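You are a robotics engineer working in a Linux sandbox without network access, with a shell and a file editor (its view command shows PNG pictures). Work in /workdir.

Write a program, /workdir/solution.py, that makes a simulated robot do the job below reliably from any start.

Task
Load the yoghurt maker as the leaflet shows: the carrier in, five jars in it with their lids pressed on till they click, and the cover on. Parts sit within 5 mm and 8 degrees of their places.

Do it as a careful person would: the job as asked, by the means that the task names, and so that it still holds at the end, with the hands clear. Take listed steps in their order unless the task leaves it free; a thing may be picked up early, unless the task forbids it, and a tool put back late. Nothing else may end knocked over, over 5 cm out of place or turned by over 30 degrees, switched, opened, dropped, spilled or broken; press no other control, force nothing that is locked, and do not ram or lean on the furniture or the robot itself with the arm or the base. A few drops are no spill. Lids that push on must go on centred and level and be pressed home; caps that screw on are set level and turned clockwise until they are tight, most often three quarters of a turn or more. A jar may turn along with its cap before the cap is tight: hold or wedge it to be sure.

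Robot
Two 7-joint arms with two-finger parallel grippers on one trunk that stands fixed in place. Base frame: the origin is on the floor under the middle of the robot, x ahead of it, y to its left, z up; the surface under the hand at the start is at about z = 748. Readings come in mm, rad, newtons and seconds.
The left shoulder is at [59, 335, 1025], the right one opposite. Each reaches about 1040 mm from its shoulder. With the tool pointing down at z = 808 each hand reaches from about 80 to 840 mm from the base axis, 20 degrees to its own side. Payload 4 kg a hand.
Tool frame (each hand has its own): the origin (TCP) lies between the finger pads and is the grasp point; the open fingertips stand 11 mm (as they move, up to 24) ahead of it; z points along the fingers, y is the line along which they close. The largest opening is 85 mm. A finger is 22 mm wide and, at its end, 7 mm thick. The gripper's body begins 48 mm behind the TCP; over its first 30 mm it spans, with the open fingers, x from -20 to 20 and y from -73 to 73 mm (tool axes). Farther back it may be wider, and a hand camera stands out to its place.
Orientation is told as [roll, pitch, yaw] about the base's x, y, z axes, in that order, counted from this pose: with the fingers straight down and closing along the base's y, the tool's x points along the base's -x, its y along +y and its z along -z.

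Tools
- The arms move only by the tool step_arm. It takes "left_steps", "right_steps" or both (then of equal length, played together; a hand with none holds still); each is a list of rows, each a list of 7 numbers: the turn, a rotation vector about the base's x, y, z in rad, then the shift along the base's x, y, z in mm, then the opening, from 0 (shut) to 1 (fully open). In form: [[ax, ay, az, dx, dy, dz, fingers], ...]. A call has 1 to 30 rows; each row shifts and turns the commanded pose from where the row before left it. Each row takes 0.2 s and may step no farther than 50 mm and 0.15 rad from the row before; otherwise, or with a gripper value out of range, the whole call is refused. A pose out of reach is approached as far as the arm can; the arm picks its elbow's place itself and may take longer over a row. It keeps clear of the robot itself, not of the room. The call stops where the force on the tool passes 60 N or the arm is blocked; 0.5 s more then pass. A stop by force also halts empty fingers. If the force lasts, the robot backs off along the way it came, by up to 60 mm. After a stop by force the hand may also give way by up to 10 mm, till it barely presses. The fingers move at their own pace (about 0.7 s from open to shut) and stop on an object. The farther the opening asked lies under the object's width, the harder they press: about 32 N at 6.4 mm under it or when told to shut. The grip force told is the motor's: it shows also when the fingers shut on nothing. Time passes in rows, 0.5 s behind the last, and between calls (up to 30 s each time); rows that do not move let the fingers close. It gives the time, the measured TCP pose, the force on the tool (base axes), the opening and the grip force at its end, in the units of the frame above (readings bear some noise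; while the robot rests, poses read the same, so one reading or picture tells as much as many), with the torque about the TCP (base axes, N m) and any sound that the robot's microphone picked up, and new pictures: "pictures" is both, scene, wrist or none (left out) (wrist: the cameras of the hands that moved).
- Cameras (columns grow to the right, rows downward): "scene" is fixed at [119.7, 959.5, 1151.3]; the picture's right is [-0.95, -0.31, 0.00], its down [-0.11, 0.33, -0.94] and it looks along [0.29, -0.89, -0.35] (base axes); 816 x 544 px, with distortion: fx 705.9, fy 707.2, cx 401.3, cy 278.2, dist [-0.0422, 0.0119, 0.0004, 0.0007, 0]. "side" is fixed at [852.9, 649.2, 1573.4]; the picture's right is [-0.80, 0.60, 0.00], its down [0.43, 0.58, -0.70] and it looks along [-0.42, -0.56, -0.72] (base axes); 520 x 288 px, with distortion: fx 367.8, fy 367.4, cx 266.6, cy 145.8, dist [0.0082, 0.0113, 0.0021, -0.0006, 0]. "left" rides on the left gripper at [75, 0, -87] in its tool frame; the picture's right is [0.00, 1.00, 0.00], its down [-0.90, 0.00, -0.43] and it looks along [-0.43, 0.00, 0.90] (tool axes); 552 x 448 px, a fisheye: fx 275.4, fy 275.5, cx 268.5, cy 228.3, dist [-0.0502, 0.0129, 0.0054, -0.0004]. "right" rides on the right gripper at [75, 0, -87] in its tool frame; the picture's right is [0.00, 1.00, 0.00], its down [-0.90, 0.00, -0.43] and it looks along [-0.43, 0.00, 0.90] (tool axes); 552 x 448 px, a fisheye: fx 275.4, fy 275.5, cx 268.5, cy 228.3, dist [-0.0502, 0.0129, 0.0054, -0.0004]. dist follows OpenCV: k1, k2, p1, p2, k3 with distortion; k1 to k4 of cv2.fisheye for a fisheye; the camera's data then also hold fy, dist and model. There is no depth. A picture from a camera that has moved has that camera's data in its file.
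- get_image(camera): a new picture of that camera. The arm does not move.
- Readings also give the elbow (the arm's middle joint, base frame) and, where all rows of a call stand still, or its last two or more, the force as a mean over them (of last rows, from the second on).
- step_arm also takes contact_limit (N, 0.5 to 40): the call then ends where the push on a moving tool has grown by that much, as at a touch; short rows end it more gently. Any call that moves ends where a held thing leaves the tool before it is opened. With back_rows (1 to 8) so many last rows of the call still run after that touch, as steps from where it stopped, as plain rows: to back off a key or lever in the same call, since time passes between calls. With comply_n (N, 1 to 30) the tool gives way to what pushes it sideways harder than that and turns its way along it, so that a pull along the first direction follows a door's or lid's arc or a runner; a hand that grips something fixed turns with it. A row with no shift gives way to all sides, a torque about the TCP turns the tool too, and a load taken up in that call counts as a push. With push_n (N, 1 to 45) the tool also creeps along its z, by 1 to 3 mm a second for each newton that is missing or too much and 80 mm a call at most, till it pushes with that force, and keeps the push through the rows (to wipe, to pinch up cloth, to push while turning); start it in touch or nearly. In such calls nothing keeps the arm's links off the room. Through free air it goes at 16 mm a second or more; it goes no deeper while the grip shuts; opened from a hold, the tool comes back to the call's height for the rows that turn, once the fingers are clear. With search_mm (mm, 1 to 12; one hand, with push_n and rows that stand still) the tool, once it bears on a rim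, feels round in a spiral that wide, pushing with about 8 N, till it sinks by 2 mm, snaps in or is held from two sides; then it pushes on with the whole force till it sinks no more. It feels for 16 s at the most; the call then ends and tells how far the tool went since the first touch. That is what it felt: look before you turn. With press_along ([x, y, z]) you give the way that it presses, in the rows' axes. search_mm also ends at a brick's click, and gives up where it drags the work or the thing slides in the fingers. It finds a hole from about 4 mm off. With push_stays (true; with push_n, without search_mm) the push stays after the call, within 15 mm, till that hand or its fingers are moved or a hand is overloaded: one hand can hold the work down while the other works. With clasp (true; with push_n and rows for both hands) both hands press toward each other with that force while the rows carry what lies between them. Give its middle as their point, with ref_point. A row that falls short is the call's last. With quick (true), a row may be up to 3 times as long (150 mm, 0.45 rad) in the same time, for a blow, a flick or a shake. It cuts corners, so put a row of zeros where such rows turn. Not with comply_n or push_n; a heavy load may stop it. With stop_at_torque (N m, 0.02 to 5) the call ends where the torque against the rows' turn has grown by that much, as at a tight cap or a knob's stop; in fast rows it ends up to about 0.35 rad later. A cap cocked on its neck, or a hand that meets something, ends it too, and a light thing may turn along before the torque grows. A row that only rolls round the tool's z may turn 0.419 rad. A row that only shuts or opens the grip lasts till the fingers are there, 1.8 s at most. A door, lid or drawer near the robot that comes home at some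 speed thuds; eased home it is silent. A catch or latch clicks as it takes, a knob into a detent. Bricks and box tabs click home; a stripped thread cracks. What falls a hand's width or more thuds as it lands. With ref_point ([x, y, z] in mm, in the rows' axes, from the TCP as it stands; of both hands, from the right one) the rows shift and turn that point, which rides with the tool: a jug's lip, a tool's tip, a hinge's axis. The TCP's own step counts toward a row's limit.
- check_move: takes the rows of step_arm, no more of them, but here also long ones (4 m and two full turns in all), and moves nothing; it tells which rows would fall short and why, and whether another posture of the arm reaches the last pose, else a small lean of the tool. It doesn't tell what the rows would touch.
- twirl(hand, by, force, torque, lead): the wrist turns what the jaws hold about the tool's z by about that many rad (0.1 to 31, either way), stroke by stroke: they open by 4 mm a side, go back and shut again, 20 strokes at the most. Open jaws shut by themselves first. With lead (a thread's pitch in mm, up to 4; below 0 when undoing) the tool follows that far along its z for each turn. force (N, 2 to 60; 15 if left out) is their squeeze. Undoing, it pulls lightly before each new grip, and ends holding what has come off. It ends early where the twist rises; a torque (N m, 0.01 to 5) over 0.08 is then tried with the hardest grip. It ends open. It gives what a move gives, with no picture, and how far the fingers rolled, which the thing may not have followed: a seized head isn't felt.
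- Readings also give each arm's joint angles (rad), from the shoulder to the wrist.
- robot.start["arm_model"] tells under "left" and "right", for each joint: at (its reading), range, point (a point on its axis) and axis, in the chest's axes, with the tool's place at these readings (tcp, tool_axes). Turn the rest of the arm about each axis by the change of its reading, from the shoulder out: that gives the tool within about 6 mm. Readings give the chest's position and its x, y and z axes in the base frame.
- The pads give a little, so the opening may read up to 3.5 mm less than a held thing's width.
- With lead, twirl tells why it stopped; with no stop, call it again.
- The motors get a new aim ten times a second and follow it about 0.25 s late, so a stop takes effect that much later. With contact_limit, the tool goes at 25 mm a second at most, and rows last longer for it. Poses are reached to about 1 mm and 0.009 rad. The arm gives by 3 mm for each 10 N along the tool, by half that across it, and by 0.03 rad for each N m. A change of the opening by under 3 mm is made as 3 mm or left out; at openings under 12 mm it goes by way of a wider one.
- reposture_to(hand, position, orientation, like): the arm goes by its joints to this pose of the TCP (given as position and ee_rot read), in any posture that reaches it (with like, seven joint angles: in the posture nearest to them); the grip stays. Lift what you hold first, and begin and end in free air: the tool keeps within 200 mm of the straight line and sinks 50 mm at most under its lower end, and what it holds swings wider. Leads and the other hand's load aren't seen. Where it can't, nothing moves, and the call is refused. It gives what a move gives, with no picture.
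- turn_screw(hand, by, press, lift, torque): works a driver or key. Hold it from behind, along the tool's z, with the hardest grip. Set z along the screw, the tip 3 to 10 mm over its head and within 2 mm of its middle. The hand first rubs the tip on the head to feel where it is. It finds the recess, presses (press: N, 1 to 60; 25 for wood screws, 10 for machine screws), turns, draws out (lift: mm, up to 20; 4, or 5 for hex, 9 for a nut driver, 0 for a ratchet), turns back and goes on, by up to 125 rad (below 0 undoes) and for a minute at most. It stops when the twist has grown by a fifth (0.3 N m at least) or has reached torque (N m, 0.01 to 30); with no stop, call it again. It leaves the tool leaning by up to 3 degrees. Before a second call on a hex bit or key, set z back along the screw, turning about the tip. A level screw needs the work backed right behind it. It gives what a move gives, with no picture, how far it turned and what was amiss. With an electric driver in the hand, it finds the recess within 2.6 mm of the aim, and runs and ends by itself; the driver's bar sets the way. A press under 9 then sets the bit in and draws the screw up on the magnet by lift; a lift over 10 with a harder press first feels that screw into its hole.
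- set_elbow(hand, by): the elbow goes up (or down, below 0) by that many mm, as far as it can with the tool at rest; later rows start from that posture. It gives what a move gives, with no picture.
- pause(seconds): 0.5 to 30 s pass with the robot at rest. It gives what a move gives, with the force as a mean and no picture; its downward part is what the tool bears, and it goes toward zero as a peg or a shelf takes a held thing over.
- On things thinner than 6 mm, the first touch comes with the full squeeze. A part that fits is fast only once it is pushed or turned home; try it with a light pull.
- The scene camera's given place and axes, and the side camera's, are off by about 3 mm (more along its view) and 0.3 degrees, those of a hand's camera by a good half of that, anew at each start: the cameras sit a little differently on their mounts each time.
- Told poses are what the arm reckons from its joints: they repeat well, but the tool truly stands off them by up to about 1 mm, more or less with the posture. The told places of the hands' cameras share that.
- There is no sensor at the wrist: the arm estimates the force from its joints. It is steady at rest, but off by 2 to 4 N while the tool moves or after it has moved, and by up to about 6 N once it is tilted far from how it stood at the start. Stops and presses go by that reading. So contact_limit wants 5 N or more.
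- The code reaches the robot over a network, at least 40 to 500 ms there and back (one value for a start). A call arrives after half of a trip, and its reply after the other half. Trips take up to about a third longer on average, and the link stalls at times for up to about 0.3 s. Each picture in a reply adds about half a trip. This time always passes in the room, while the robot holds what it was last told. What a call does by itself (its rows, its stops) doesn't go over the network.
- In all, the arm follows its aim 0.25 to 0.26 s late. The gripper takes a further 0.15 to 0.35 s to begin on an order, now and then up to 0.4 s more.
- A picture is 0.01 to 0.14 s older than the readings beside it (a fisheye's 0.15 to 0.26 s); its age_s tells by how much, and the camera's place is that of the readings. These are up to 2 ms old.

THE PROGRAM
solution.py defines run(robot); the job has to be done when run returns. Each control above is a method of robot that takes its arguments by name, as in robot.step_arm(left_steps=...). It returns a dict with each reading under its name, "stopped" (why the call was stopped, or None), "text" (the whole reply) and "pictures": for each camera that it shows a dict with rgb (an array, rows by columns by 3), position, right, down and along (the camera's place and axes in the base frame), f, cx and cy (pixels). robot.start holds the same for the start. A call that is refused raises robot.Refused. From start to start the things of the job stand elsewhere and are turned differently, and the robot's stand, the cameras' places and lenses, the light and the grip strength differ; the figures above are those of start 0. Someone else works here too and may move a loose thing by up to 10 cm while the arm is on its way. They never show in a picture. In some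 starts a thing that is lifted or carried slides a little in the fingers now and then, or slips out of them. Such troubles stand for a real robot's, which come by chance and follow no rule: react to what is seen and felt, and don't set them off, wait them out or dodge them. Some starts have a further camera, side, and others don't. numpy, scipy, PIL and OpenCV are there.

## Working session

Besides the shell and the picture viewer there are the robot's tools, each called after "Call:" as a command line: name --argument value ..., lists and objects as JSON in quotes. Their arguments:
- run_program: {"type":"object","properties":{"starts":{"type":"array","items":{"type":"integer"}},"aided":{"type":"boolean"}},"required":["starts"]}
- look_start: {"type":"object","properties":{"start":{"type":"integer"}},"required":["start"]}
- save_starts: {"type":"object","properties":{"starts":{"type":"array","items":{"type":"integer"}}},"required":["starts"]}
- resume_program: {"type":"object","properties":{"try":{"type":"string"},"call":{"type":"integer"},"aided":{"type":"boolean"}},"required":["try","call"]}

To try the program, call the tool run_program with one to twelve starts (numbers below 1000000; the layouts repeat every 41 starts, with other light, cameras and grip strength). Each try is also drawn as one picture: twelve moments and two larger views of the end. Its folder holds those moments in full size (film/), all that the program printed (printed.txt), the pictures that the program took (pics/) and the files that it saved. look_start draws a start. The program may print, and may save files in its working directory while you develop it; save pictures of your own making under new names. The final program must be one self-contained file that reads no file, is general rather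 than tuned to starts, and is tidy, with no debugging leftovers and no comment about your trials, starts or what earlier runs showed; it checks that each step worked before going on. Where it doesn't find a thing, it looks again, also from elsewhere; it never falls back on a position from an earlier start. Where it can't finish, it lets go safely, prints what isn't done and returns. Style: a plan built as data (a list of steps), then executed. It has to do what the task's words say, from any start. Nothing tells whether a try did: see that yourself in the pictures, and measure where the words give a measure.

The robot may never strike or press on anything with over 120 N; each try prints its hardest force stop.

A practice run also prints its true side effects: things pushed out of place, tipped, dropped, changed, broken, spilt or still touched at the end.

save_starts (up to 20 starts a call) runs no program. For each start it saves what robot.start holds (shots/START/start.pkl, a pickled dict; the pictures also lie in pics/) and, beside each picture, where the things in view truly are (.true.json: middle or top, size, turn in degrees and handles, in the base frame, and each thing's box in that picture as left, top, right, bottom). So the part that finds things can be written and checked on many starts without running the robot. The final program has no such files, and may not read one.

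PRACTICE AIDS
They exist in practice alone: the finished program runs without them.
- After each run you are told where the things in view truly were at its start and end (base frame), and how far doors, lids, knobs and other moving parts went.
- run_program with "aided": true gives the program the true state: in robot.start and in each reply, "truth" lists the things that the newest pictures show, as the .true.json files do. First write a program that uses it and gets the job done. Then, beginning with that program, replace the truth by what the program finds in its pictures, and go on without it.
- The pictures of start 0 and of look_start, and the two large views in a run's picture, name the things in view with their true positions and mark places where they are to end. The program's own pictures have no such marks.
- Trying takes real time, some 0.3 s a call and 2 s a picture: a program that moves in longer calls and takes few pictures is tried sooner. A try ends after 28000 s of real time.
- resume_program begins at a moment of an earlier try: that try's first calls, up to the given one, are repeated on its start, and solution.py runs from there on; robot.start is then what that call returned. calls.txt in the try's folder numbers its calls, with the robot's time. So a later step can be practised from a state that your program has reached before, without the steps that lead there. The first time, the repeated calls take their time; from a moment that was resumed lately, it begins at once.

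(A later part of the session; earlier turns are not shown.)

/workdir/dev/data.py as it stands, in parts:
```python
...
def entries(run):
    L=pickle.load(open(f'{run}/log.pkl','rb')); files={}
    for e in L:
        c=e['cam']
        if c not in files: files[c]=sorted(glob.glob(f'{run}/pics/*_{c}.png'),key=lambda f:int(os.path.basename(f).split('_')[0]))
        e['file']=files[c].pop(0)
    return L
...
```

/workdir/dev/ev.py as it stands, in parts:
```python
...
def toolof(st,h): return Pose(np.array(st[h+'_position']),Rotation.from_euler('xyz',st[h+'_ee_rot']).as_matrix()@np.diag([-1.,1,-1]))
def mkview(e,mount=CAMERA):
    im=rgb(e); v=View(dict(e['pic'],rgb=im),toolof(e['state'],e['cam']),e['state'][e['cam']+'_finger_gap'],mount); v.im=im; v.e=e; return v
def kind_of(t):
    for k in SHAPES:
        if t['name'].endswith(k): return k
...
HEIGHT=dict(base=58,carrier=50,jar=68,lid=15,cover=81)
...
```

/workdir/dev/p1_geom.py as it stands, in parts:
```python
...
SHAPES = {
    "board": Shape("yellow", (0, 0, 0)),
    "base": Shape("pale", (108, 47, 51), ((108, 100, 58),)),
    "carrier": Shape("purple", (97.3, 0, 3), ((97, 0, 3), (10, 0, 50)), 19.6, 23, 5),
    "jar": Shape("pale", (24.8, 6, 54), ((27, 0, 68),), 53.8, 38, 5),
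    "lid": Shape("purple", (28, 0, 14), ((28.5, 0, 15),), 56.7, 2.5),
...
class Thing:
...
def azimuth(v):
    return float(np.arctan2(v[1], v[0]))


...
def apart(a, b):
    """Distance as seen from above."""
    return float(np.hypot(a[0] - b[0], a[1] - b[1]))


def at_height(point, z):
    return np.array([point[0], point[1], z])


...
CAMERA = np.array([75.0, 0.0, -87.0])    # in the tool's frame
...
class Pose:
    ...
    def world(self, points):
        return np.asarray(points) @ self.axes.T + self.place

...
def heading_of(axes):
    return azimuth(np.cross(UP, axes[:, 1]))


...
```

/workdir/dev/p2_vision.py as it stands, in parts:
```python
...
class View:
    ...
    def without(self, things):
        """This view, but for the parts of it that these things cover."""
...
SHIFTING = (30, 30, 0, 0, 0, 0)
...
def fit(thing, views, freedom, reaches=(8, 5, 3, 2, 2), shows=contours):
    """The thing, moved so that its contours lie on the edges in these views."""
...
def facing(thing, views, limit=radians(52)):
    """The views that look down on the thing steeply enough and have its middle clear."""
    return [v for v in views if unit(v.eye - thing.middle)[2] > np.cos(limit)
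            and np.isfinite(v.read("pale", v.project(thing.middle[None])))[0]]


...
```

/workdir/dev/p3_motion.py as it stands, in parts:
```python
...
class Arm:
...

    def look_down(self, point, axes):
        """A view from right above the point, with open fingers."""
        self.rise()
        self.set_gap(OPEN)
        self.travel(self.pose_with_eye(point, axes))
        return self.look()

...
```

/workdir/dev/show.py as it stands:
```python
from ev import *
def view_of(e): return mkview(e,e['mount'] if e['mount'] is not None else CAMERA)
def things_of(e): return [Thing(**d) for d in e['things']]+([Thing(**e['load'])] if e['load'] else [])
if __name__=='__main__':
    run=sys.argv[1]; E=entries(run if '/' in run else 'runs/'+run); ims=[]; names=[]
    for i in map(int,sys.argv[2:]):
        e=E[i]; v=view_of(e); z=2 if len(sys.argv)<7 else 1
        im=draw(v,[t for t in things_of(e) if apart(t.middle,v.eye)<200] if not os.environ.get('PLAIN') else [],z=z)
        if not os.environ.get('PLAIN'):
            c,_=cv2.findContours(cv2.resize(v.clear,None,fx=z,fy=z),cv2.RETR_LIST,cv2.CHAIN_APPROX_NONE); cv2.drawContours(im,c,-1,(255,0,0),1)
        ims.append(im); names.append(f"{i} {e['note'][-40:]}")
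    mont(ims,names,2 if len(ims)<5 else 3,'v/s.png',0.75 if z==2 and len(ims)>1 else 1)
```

View /workdir/v/s.png

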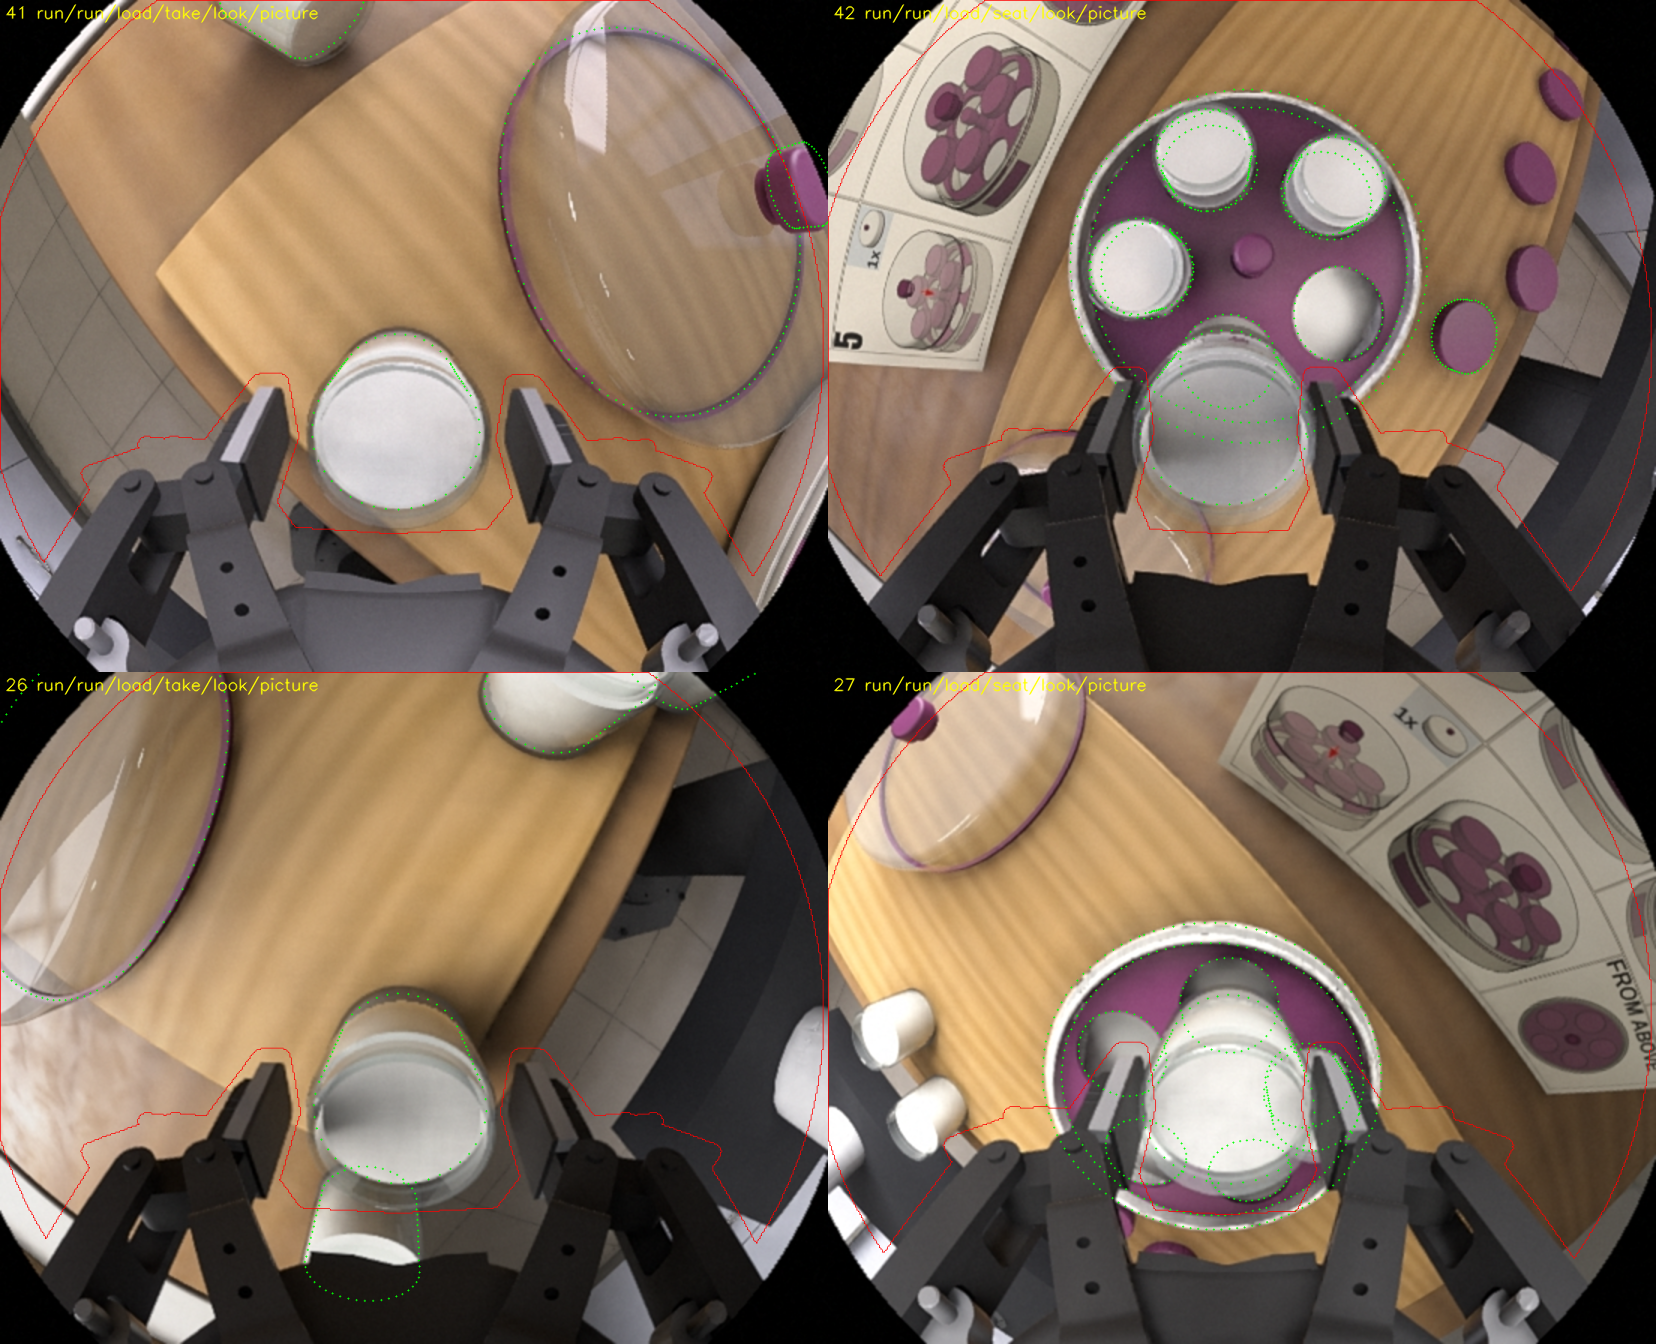

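```bash
cd /workdir && cat > dev/t9.py <<'E'
from show import *
import glob
rng=np.random.default_rng(0)
def cases(pattern,kinds,want):
    for run in sorted(glob.glob(pattern)):
        E=entries(run)
        for i,e in enumerate(E):
            if not want(e['note']): continue
            tool=toolof(e['state'],e['cam']); eye=tool.world(e['mount'])
            ref=eye if 'look_down' in e['note'] else tool.place
            for t in e['truth']:
                k=kind_of(t)
                if k in kinds and apart(t['centre'],ref)<8 and t['tilt']<2:
                    yield run,i,e,t,Thing(k,np.array([*t['centre'][:2],t['centre'][2]-HEIGHT[k]/2+(.5 if k in('lid','cover') else 0)*-1]),yaw=radians(t['yaw']-90))
if __name__=='__main__':
  res={}
  for run,i,e,t,T in cases('runs/01[01]_*',('base','carrier','cover'),lambda n:'look_down' in n or 'take/look' in n):
    if T.kind=='carrier' and any(kind_of(x)=='lid' and x['centre'][2]>830 for x in e['truth']): continue
    v=view_of(e).without([x for x in things_of(e) if x.kind in('jar','lid') and (x.kind=='jar' or x.foot[2]>800)])
    g=replace(T,foot=T.foot+[*rng.normal(0,1.5,2),0]); row=[]
    for fr in ((30,30,0,0,0,.3),(30,30,5,0,0,.3)):
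        r=fit(g,[v],fr); row+=[r.support,*(r.foot-T.foot)]
    key=T.kind+('-down' if 'look_down' in e['note'] else '-take'); res.setdefault(key,[]).append(row)
    if T.kind=='base': print(run[5:],i,e['cam'],np.round(row,2))
  for k,r in res.items():
    r=np.array(r); print(k,len(r),'min',r[:,[0,4]].min(0).round(2),'mean',r.mean(0).round(2),'sd',r.std(0).round(2))
E
python3 dev/t9.py
```

```text
010_start0 13 right [ 0.53 -1.51 -1.4   0.    0.97 -0.66 -0.24 -2.06]
010_start0 17 right [ 0.5  -2.11 -1.1   0.    0.96 -0.98  0.14 -2.4 ]
010_start26 13 right [ 0.56 -1.14 -0.9   0.    0.97 -0.47  0.32 -2.  ]
010_start26 17 right [ 0.5  -1.39 -1.5   0.    0.97 -0.45 -0.02 -2.52]
010_start26 74 left [ 0.46 -2.26 -0.8   0.    0.94 -0.73  0.04 -2.44]
010_start26 78 left [ 0.44 -2.94 -1.13  0.    0.87 -0.83  0.02 -3.35]
010_start44 22 right [ 0.56 -0.79 -0.98  0.    0.96  0.5  -0.37 -2.06]
010_start44 26 right [ 0.52 -1.12 -0.71  0.    0.96  0.24  0.32 -2.41]
010_start44 95 left [ 0.58 -0.79  1.47  0.    0.95 -0.21  0.42 -1.77]
010_start44 99 left [ 0.43 -0.55  2.05  0.    0.95  0.13  0.26 -2.72]
010_start9 13 right [ 0.85 -0.85  0.7   0.    0.96  0.12  1.22 -1.66]
010_start9 17 right [ 0.8  -1.33  0.37  0.    0.96 -0.19  0.98 -1.93]
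010_start9 100 left [ 0.62 -2.11  2.67  0.    0.93 -0.78  1.88 -2.29]
010_start9 104 left [ 0.59 -2.75  3.28  0.    0.89 -1.01  2.05 -3.11]
011_start0 13 right [ 0.49 -1.67 -0.74  0.    0.96 -0.67  0.65 -2.49]
011_start0 17 right [ 0.51 -1.99 -0.23  0.    0.97 -0.58  0.29 -2.22]
011_start0 101 left [ 0.9  -0.31  0.14  0.    0.95 -0.22  0.17 -0.56]
011_start0 105 left [ 0.38 -1.47 -0.29  0.    0.82  0.37  0.99 -3.6 ]
011_start1 13 right [ 0.51 -1.14 -1.9   0.    0.93 -0.46 -0.42 -2.34]
011_start1 17 right [ 0.51 -2.19 -1.86  0.    0.95 -0.88 -0.92 -2.19]
011_start1 74 left [ 0.5  -1.89  0.4   0.    0.91 -0.06  0.7  -2.36]
011_start1 78 left [ 0.36 -3.12 -0.97  0.    0.86 -0.3   0.31 -5.14]
011_start10 14 right [ 0.63 -1.2   0.85  0.    0.97 -0.4   1.62 -1.61]
011_start10 18 right [ 0.53 -1.04 -0.31  0.    0.96 -0.09  0.85 -2.11]
011_start10 109 left [ 0.66 -0.82  0.33  0.    0.94  0.16  0.48 -1.38]
011_start10 113 left [ 0.36 -2.08 -1.03  0.    0.89 -0.06  0.36 -4.01]
011_start11 40 right [ 0.72 -0.67  0.63  0.    0.93  0.27  1.34 -1.55]
011_start11 44 right [ 0.66 -1.64  0.27  0.    0.94 -0.55  1.23 -2.13]
011_start11 113 left [ 0.48 -1.43  1.99  0.    0.88 -0.96  0.43 -2.42]
011_start11 117 left [ 0.33 -2.31  3.17  0.    0.81 -1.48  0.04 -5.12]
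011_start2 22 right [ 0.45 -3.9   0.2   0.    0.97 -2.1   1.4  -3.22]
011_start2 26 right [ 0.44 -4.23  0.15  0.    0.97 -2.24  1.32 -3.36]
011_start2 91 left [ 0.59 -0.36  1.67  0.    0.94 -0.27  0.77 -1.53]
011_start2 95 left [ 0.41 -2.21  2.37  0.    0.92 -0.04  0.85 -4.25]
011_start4 13 right [ 0.75 -1.07 -0.74  0.    0.96 -0.25  0.08 -1.74]
011_start4 17 right [ 0.72 -1.62 -0.85  0.    0.97 -0.73  0.06 -1.86]
011_start4 74 left [ 0.47 -2.54 -1.37  0.    0.95 -1.13 -0.35 -2.45]
011_start4 78 left [ 0.51 -4.21 -2.59  0.    0.95 -1.66 -0.55 -5.54]
011_start5 14 right [ 0.58 -2.1  -0.62  0.    0.97 -1.11  0.34 -1.92]
011_start5 18 right [ 0.61 -1.9  -0.3   0.    0.96 -0.96  0.64 -1.79]
011_start5 86 left [ 0.45 -1.74  1.69  0.    0.94 -0.18  0.77 -2.54]
011_start5 90 left [ 0.35 -3.13 -0.6   0.    0.89 -0.55  0.97 -5.21]
011_start6 13 right [ 0.67 -2.36 -0.15  0.    0.93 -0.93  0.33 -2.12]
011_start6 17 right [ 0.68 -2.18 -0.59  0.    0.95 -1.01  0.13 -2.03]
011_start6 104 left [ 0.49 -1.9   0.66  0.    0.92 -0.23 -0.11 -2.45]
011_start6 108 left [ 0.44 -2.82 -1.08  0.    0.9  -0.17  0.2  -4.9 ]
011_start7 13 right [ 0.63 -0.73 -0.21  0.    0.97  0.07  0.39 -1.53]
011_start7 24 right [ 0.5  -1.53 -0.47  0.    0.97 -0.24  0.37 -2.29]
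011_start7 28 right [ 0.58 -1.15 -1.23  0.    0.97 -0.3  -0.31 -1.82]
011_start7 85 left [ 0.51 -2.28  0.87  0.    0.94 -1.14  0.46 -1.8 ]
011_start7 89 left [ 0.39 -3.03  2.15  0.    0.85 -0.76  0.68 -4.58]
011_start8 13 right [ 0.54 -0.93 -1.1   0.    0.97  0.15 -0.14 -2.16]
011_start8 17 right [ 0.51 -1.5  -1.01  0.    0.96 -0.15 -0.06 -2.37]
011_start8 91 left [ 0.48 -0.58  0.74  0.    0.91  0.59  1.6  -2.11]
011_start8 95 left [ 0.4  -2.24  2.5   0.    0.88  0.28  1.07 -4.69]
base-down 55 min [0.33 0.81] mean [ 0.54 -1.8   0.05  0.    0.93 -0.48  0.47 -2.62] sd [0.12 0.91 1.35 0.   0.04 0.59 0.62 1.12]
carrier-take 29 min [0.64 0.75] mean [ 0.74  0.01  0.49  0.    0.8  -0.31  0.27  1.68] sd [0.06 0.56 0.95 0.   0.02 0.48 1.02 0.42]
carrier-down 14 min [0.66 0.71] mean [ 0.71 -0.66  0.11  0.    0.76 -0.59  0.13  1.65] sd [0.03 0.63 0.72 0.   0.03 0.6  0.69 0.62]
cover-take 25 min [0.7  0.71] mean [ 0.78 -0.03  0.36  0.    0.81 -0.08  0.37 -0.55] sd [0.05 0.66 0.63 0.   0.05 0.65 0.63 0.41]
cover-down 13 min [0.57 0.68] mean [ 0.73 -0.56  0.2   0.    0.84 -0.45  0.25  1.29] sd [0.1  0.55 0.41 0.   0.07 0.58 0.48 0.46]
```

```bash
cd /workdir && python3 - <<'E'
import sys; sys.path.insert(0,'dev')
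from show import *
E=entries('runs/011_start11')
for i,e in enumerate(E[:40]):
    if 'label' in e['note']:
        v=view_of(e); b=[t for t in things_of(e) if t.kind=='base'][0]; d=v.eye-b.foot
        print(i,e['cam'],round(np.degrees(azimuth(d))),round(apart(v.eye,b.foot)),round(v.eye[2]),round(np.degrees(heading_of(v.tool.axes))),round(np.degrees(np.arccos(-v.tool.axes[2,2]))))
E
PLAIN=1 python3 dev/show.py 011_start11 14 15 18 19 20 21
```

```text
12 right 155 261 1000 48 15
13 right -155 261 1003 0 30
14 left 100 259 1000 0 15
15 right -100 259 1000 0 15
16 right 155 200 1000 48 15
17 right -155 201 1000 24 15
18 left 100 199 1000 0 15
19 right -100 200 999 0 15
20 left 45 200 1004 -24 30
21 right -45 199 1004 24 30
30 right 155 260 1000 48 15
31 right -155 260 1003 0 30
32 left 100 259 1000 0 14
33 right -100 259 999 0 15
34 right 155 200 1000 48 15
35 right -155 200 1001 24 15
36 left 100 199 999 0 15
37 right -100 199 1000 0 15
38 left 45 199 1003 -24 30
39 right -45 199 1002 24 30
```

View /workdir/v/s.png

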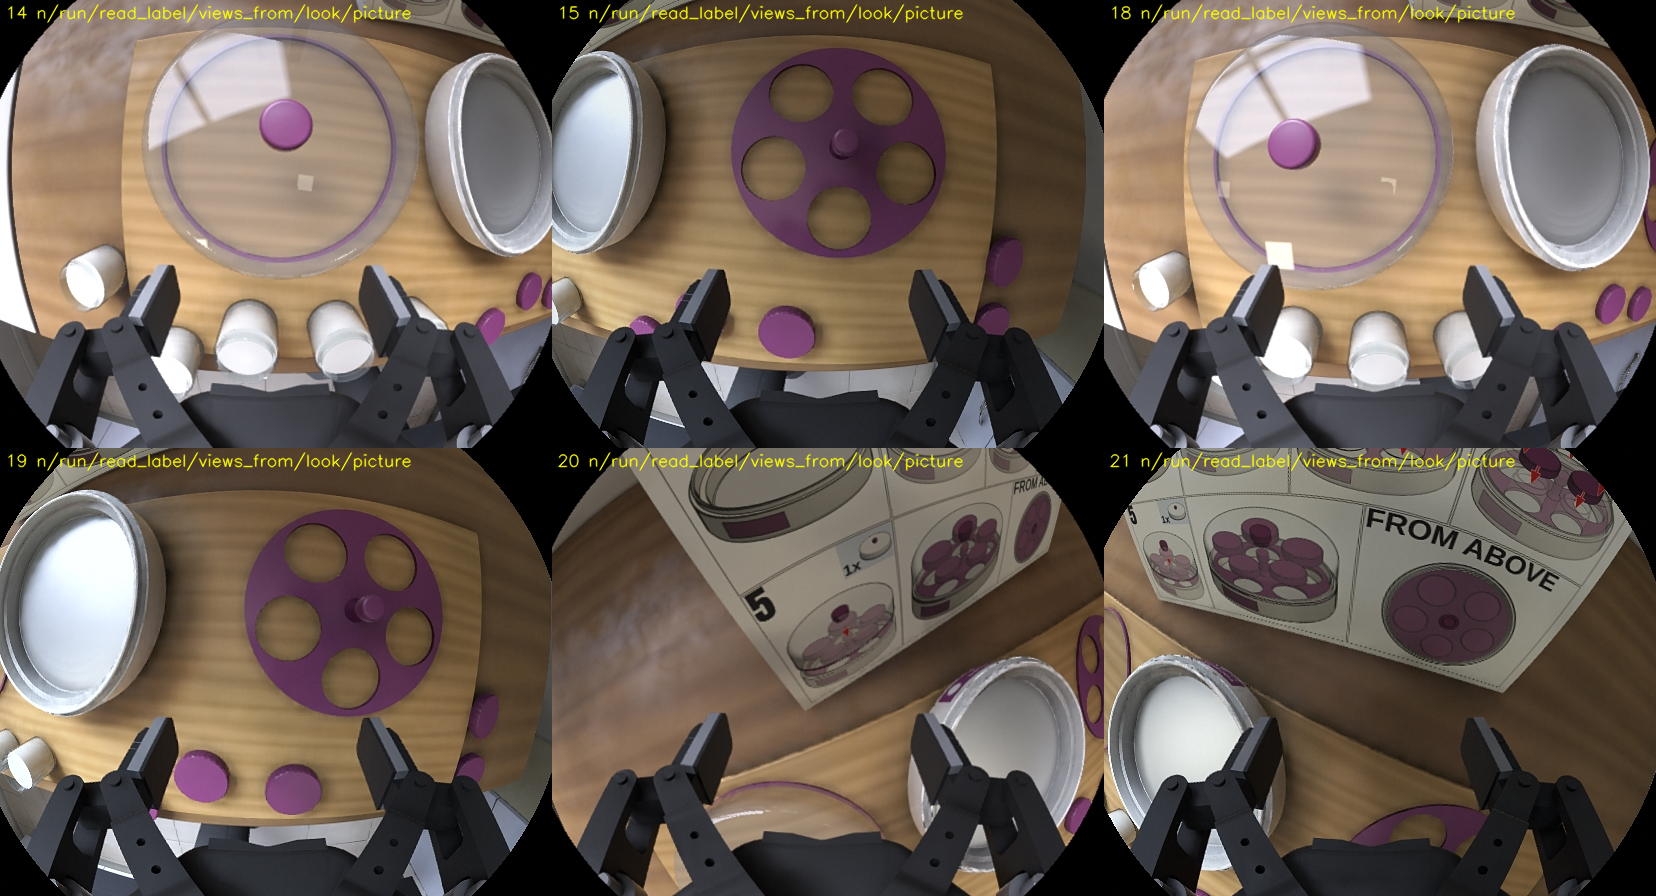

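```bash
cd /workdir && cat > dev/t10.py <<'E'
from t9 import *
import dataclasses
C=[]
for run,i,e,t,T in cases('runs/011_*',('base','carrier'),lambda n:'look_down' in n or 'take/look' in n):
    if T.kind=='carrier' and any(kind_of(x)=='lid' and x['centre'][2]>830 for x in e['truth']): continue
    if T.kind=='base' and any(kind_of(x)=='cover' and x['centre'][2]>830 for x in e['truth']): continue
    C.append((T,view_of(e).without([x for x in things_of(e) if x.kind in('jar','lid') and (x.kind=='jar' or x.foot[2]>800)]),'look_down' in e['note']))
def test(kind,tag):
  for down in (0,1):
    r=np.array([[f.support,*(f.foot-T.foot)] for T,v,d in C if T.kind==kind and d==down for f in [fit(T,[v],(30,30,5,0,0,.3))]])
    if len(r): print(kind,tag,down,len(r),r.mean(0).round(2),r.std(0).round(2))
for o,h in (((97.3,0,3),28.5),((97.3,0,4),28.5),((97.3,0,5),28.5),((98,0,4),28.5),((97.6,0,4),28.8),((97.6,0,4),28.2)):
    M.SHAPES['carrier']=dataclasses.replace(SHAPES['carrier'],outline=o); M.HOLE_RADIUS=h; test('carrier',(o,h))
C=[c for c in C if c[0].kind=='base']
S=[]
for run in sorted(glob.glob('runs/011_*')):
    E=entries(run); e=[x for x in E if 'scan' in x['note']][:8]; m={x['cam']:x['mount'] for x in E[-60:]}
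    t=[t for x in e for t in x['truth'] if kind_of(t)=='base'][0]; T=Thing('base',at_height(t['centre'],760))
    S.append((T,facing(T,[mkview(x,m.get(x['cam'],CAMERA)) for x in e])))
for o in ((108,47,51),(108,45,49),(108,47,49),(107,47,51),(107.5,44,50),(108,40,49)):
    M.SHAPES['base']=dataclasses.replace(SHAPES['base'],outline=o); test('base',o)
    r=np.array([[f.support,*(f.foot-T.foot)] for T,V in S for f in [fit(T,V,SHIFTING)]]); print('   survey',r.mean(0).round(2),r.std(0).round(2))
E
python3 dev/t10.py
```

```text
carrier ((97.3, 0, 3), 28.5) 0 21 [ 0.81 -0.39  0.38  1.63] [0.02 0.48 1.09 0.44]
carrier ((97.3, 0, 3), 28.5) 1 10 [ 0.77 -0.68  0.21  1.66] [0.02 0.54 0.74 0.59]
carrier ((97.3, 0, 4), 28.5) 0 21 [ 0.84 -0.39  0.38  0.54] [0.02 0.48 1.08 0.43]
carrier ((97.3, 0, 4), 28.5) 1 10 [ 0.78 -0.76  0.15  0.31] [0.03 0.55 0.74 0.5 ]
carrier ((97.3, 0, 5), 28.5) 0 21 [ 0.89 -0.41  0.35 -0.47] [0.03 0.49 1.09 0.44]
carrier ((97.3, 0, 5), 28.5) 1 10 [ 0.79 -0.76  0.11 -0.57] [0.03 0.57 0.75 0.51]
carrier ((98, 0, 4), 28.5) 0 21 [ 0.89 -0.61  0.28 -0.92] [0.03 0.5  1.12 0.59]
carrier ((98, 0, 4), 28.5) 1 10 [ 0.78 -0.76  0.11 -0.72] [0.03 0.57 0.74 0.53]
carrier ((97.6, 0, 4), 28.8) 0 21 [ 0.8  -0.52  0.34 -0.03] [0.02 0.5  1.13 0.47]
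carrier ((97.6, 0, 4), 28.8) 1 10 [ 0.74 -0.67  0.27  0.23] [0.03 0.53 0.72 0.62]
carrier ((97.6, 0, 4), 28.2) 0 21 [ 0.91 -0.45  0.31 -0.18] [0.03 0.48 1.09 0.49]
carrier ((97.6, 0, 4), 28.2) 1 10 [ 0.78 -0.79  0.04 -0.25] [0.03 0.58 0.77 0.49]
base (108, 47, 51) 1 31 [ 0.95 -0.54  0.46 -2.08] [0.02 0.62 0.61 0.52]
   survey [ 0.69 -0.34  0.52  0.  ] [0.08 0.81 0.51 0.  ]
base (108, 45, 49) 1 31 [ 0.95 -0.54  0.46 -0.08] [0.02 0.62 0.61 0.52]
   survey [ 0.68 -0.24  0.48  0.  ] [0.07 0.63 0.57 0.  ]
base (108, 47, 49) 1 31 [ 0.95 -0.54  0.46 -0.08] [0.02 0.62 0.61 0.52]
   survey [ 0.68 -0.3   0.48  0.  ] [0.07 0.66 0.5  0.  ]
base (107, 47, 51) 1 31 [ 0.95 -0.54  0.45 -0.34] [0.02 0.62 0.61 0.52]
   survey [0.62 0.07 0.97 0.  ] [0.08 1.11 0.62 0.  ]
base (107.5, 44, 50) 1 31 [ 0.95 -0.54  0.45 -0.21] [0.02 0.62 0.61 0.52]
   survey [ 0.67 -0.2   0.62  0.  ] [0.06 0.64 0.57 0.  ]
base (108, 40, 49) 1 31 [ 0.95 -0.54  0.46 -0.08] [0.02 0.62 0.61 0.52]
   survey [ 0.64 -0.01  0.71  0.  ] [0.08 0.72 0.75 0.  ]
```

```bash
cd /workdir && cat dev/build.sh && wc -l dev/*.py && cat dev/p1_geom.py
```

```text
cd /workdir; cat dev/p1_geom.py dev/p2_vision.py dev/p3_motion.py dev/p4_task.py "$@" > solution.py; python3 -m pyflakes solution.py 2>/dev/null; python3 -c "import ast;ast.parse(open('solution.py').read())"; wc -l solution.py
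   28 dev/cam.py
    9 dev/data.py
   78 dev/dbg.py
   26 dev/e1.py
   62 dev/e2.py
   25 dev/e3.py
   28 dev/e4.py
   38 dev/ev.py
    6 dev/mont.py
  236 dev/p1_geom.py
  375 dev/p2_vision.py
  155 dev/p3_motion.py
  380 dev/p4_task.py
   18 dev/prof.py
   20 dev/rec.py
   12 dev/show.py
   17 dev/t1.py
   22 dev/t10.py
   12 dev/t2.py
   14 dev/t3.py
   27 dev/t4.py
   16 dev/t5.py
   18 dev/t6.py
   21 dev/t7.py
   13 dev/t8.py
   26 dev/t9.py
   26 dev/xlib.py
 1708 total
"""Loads the yoghurt maker: the carrier, five jars, their lids and the cover.

Lengths are in mm and angles in rad, in the robot's base frame. The hand cameras find the
things; every step is checked by sight and touch, and tried again where it did not work.
"""
from copy import copy
from dataclasses import dataclass, field, replace
from functools import lru_cache
from itertools import product
from math import radians

import cv2
import numpy as np
from scipy import ndimage
from scipy.spatial.transform import Rotation

UP = np.array([0.0, 0.0, 1.0])
TABLE, BOARD = 748.0, 760.0
HANDS = ("left", "right")
OPEN = 85


# ---------------------------------------------------------------- the things

@dataclass(frozen=True)
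class Shape:
    colour: str         # the layer of a picture in which the thing shows
    outline: tuple      # the cylinder that shows in it: radius, from height, to height
    solid: tuple = ()   # the tubes that a hand keeps clear of: outer and inner radius, height
    width: float = 0    # between the pads when it is held
    tips: float = 0     # height of the fingertips' lowest corner when it is held
    bite: float = 0     # how far the fingertips then reach past its axis


SHAPES = {
    "board": Shape("yellow", (0, 0, 0)),
    "base": Shape("pale", (108, 47, 51), ((108, 100, 58),)),
    "carrier": Shape("purple", (97.3, 0, 3), ((97, 0, 3), (10, 0, 50)), 19.6, 23, 5),
    "jar": Shape("pale", (24.8, 6, 54), ((27, 0, 68),), 53.8, 38, 5),
    "lid": Shape("purple", (28, 0, 14), ((28.5, 0, 15),), 56.7, 2.5),
    "cover": Shape("purple", (15.5, 68, 81), ((108, 0, 60), (16, 0, 81)), 31.6, 63),
}
BOARD_SIZE = np.array([340.0, 840.0])
HOLE_RADIUS, HOLE_RING, HOLE_PITCH = 28.5, 62.0, radians(72)
COVER_RIM = (106.5, 2.0)                 # radius and height of the cover's purple ring
LABEL_HALF = 22                          # degrees from the middle of the base's label to its ends
SEAT = {"carrier": 42.0, "jar": 22.0, "lid": 81.0, "cover": 50.0}   # above the base's foot


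@dataclass(eq=False)
class Thing:
    kind: str
    foot: np.ndarray                     # middle of its bottom
    axis: np.ndarray = field(default_factory=UP.copy)
    yaw: float = 0.0                     # toward a hole of the carrier, or the base's label
    support: float = 0.0                 # share of its outline that the pictures bear out

    @property
    def shape(self):
        return SHAPES[self.kind]

    @property
    def radius(self):
        return self.shape.solid[0][0]

    @property
    def tilt(self):
        return float(np.arccos(np.clip(self.axis[2], -1, 1)))

    @property
    def middle(self):
        """Middle of the part that shows in the pictures."""
        return self.at(np.mean(self.shape.outline[1:]))

    @property
    def lying(self):
        return self.tilt > radians(55)

    @property
    def bottom(self):
        """Height of its lowest point."""
        top = self.at(self.shape.solid[0][2])
        return min(self.foot[2], top[2]) - self.radius * np.sin(self.tilt)

    @property
    def top(self):
        """Height of the upper end of its axis."""
        return self.at(self.shape.solid[-1][2])[2]

    def at(self, height):
        return self.foot + height * self.axis

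    def holes(self):
        return [self.foot + HOLE_RING * bearing(self.yaw + i * HOLE_PITCH) for i in range(5)]


def unit(v):
    return v / (np.linalg.norm(v, axis=-1, keepdims=True) + 1e-9)


def bearing(angle):
    """The level unit vector, or vectors, at this angle from the x axis."""
    return np.stack([np.cos(angle), np.sin(angle), np.zeros_like(angle)], -1)


def azimuth(v):
    return float(np.arctan2(v[1], v[0]))


def wrap(angle, period=2 * np.pi):
    return (angle + period / 2) % period - period / 2


def apart(a, b):
    """Distance as seen from above."""
    return float(np.hypot(a[0] - b[0], a[1] - b[1]))


def at_height(point, z):
    return np.array([point[0], point[1], z])


def turn(rotation_vector):
    return Rotation.from_rotvec(rotation_vector).as_matrix()


def upright_to(axis):
    """The shortest rotation that takes the vertical to this axis."""
    hinge = np.cross(UP, axis) + [1e-7, 0, 0]
    return turn(unit(hinge) * np.arccos(np.clip(axis[2], -1, 1)))


def inside(board, points):
    """How far within the board's edges these points lie, as seen from above."""
    local = (points - board.foot) @ turn(board.yaw * UP)
    return np.min(BOARD_SIZE / 2 - np.abs(local[..., :2]), -1)


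def behind(board, points):
    """How far beyond the board's far edge, where the leaflet stands, these points lie."""
    return (points - board.foot) @ bearing(board.yaw) - BOARD_SIZE[0] / 2


def clearance(points, things):
    """The least distance from any of these points to any of the things; below 0 inside one."""
    least = np.inf
    for thing in things:
        height = (points - thing.foot) @ thing.axis
        radius = np.linalg.norm(points - thing.at(height[:, None]), axis=1)
        for outer, inner, top in thing.shape.solid:
            beside = np.maximum(radius - outer, inner - radius) if inner else radius - outer
            beyond = np.maximum(height - top, -height)
            distance = np.hypot(beside.clip(0), beyond.clip(0)) + np.maximum(beside, beyond).clip(None, 0)
            least = min(least, distance.min())
    return least


# ---------------------------------------------------------------- the hand

CAMERA = np.array([75.0, 0.0, -87.0])    # in the tool's frame


@dataclass(eq=False)
class Pose:
    place: np.ndarray
    axes: np.ndarray

    def world(self, points):
        return np.asarray(points) @ self.axes.T + self.place

    def local(self, points):
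        return (np.asarray(points) - self.place) @ self.axes

    def shifted(self, by):
        return Pose(self.place + by, self.axes)


def attitude(heading, lean):
    """Tool axes with the camera on the side of the heading and the fingers leaning that way."""
    return turn([0, 0, heading]) @ turn([0, -lean, 0]) @ np.diag([1.0, -1.0, -1.0])


def heading_of(axes):
    return azimuth(np.cross(UP, axes[:, 1]))


def carried(thing, before, after):
    """The thing as it stands once the hand that holds it has gone from one pose to the other."""
    spin = after.axes @ before.axes.T
    return replace(thing, foot=after.world(before.local(thing.foot)), axis=spin @ thing.axis,
                   yaw=azimuth(spin @ bearing(thing.yaw)))


def fingertip(gap):
    """How far the fingertips stand ahead of the TCP at this opening."""
    return np.sqrt(57.15 ** 2 - (gap / 2 - 4.9) ** 2) - 32.5


@lru_cache(maxsize=None)
def finger_blocks(gap):
    """Surface points of the convex blocks that make up fingers and palm, in the tool's frame."""
    half, tip = gap / 2, fingertip(gap)
    sections = [  # from and to: z, half width along x, least and greatest y
        ((tip, 11, half, half + 7), (tip - 36, 11, half, half + 12)),
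        ((tip - 36, 13.5, half, half + 20), (tip - 57, 19.5, half, half + 32)),
        ((tip - 44, 19.5, half - 2, half + 22), (-62, 19.5, 5, 30)),
        ((tip - 57, 14, half, half + 32), (-95, 14, 30, 66)),
        ((-48, 20, 0, 22), (-80, 36, 0, 42)),
    ]
    along, across, out = np.meshgrid(np.linspace(0, 1, 6), [-1, 0, 1], [0, 0.5, 1])
    blocks = []
    for first, last in sections:
        z, wide, inner, outer = (a + (b - a) * along for a, b in zip(first, last))
        points = np.stack([across * wide, inner + out * (outer - inner), z], -1).reshape(-1, 3)
        blocks += [points, points * [1, -1, 1]]
    return blocks




@lru_cache(maxsize=None)
def hand_points(gap):
    """Surface points of fingers, palm, wrist and camera, in the tool's frame."""
    ring = bearing(np.arange(12) * np.pi / 6)
    wrist = [48 * ring + z * UP for z in range(-100, -370, -24)]
    camera = [CAMERA + 24 * ring + z * UP for z in (10, -10, -30)]
    return np.concatenate(finger_blocks(gap) + wrist + camera)


def grip_pose(thing, heading, lean):
    """The pose in which a hand holds the thing; heading and lean count from the thing's own."""
    shape = thing.shape
    axes = upright_to(thing.axis) @ attitude(thing.yaw + heading, lean)
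    pinch = [-4, 0, fingertip(shape.width) - shape.bite]
    height = shape.tips + shape.bite * np.cos(lean) + 7 * np.sin(lean) - (12 if thing.lying else 0)
    return Pose(thing.at(height) - axes @ pinch, axes)
```

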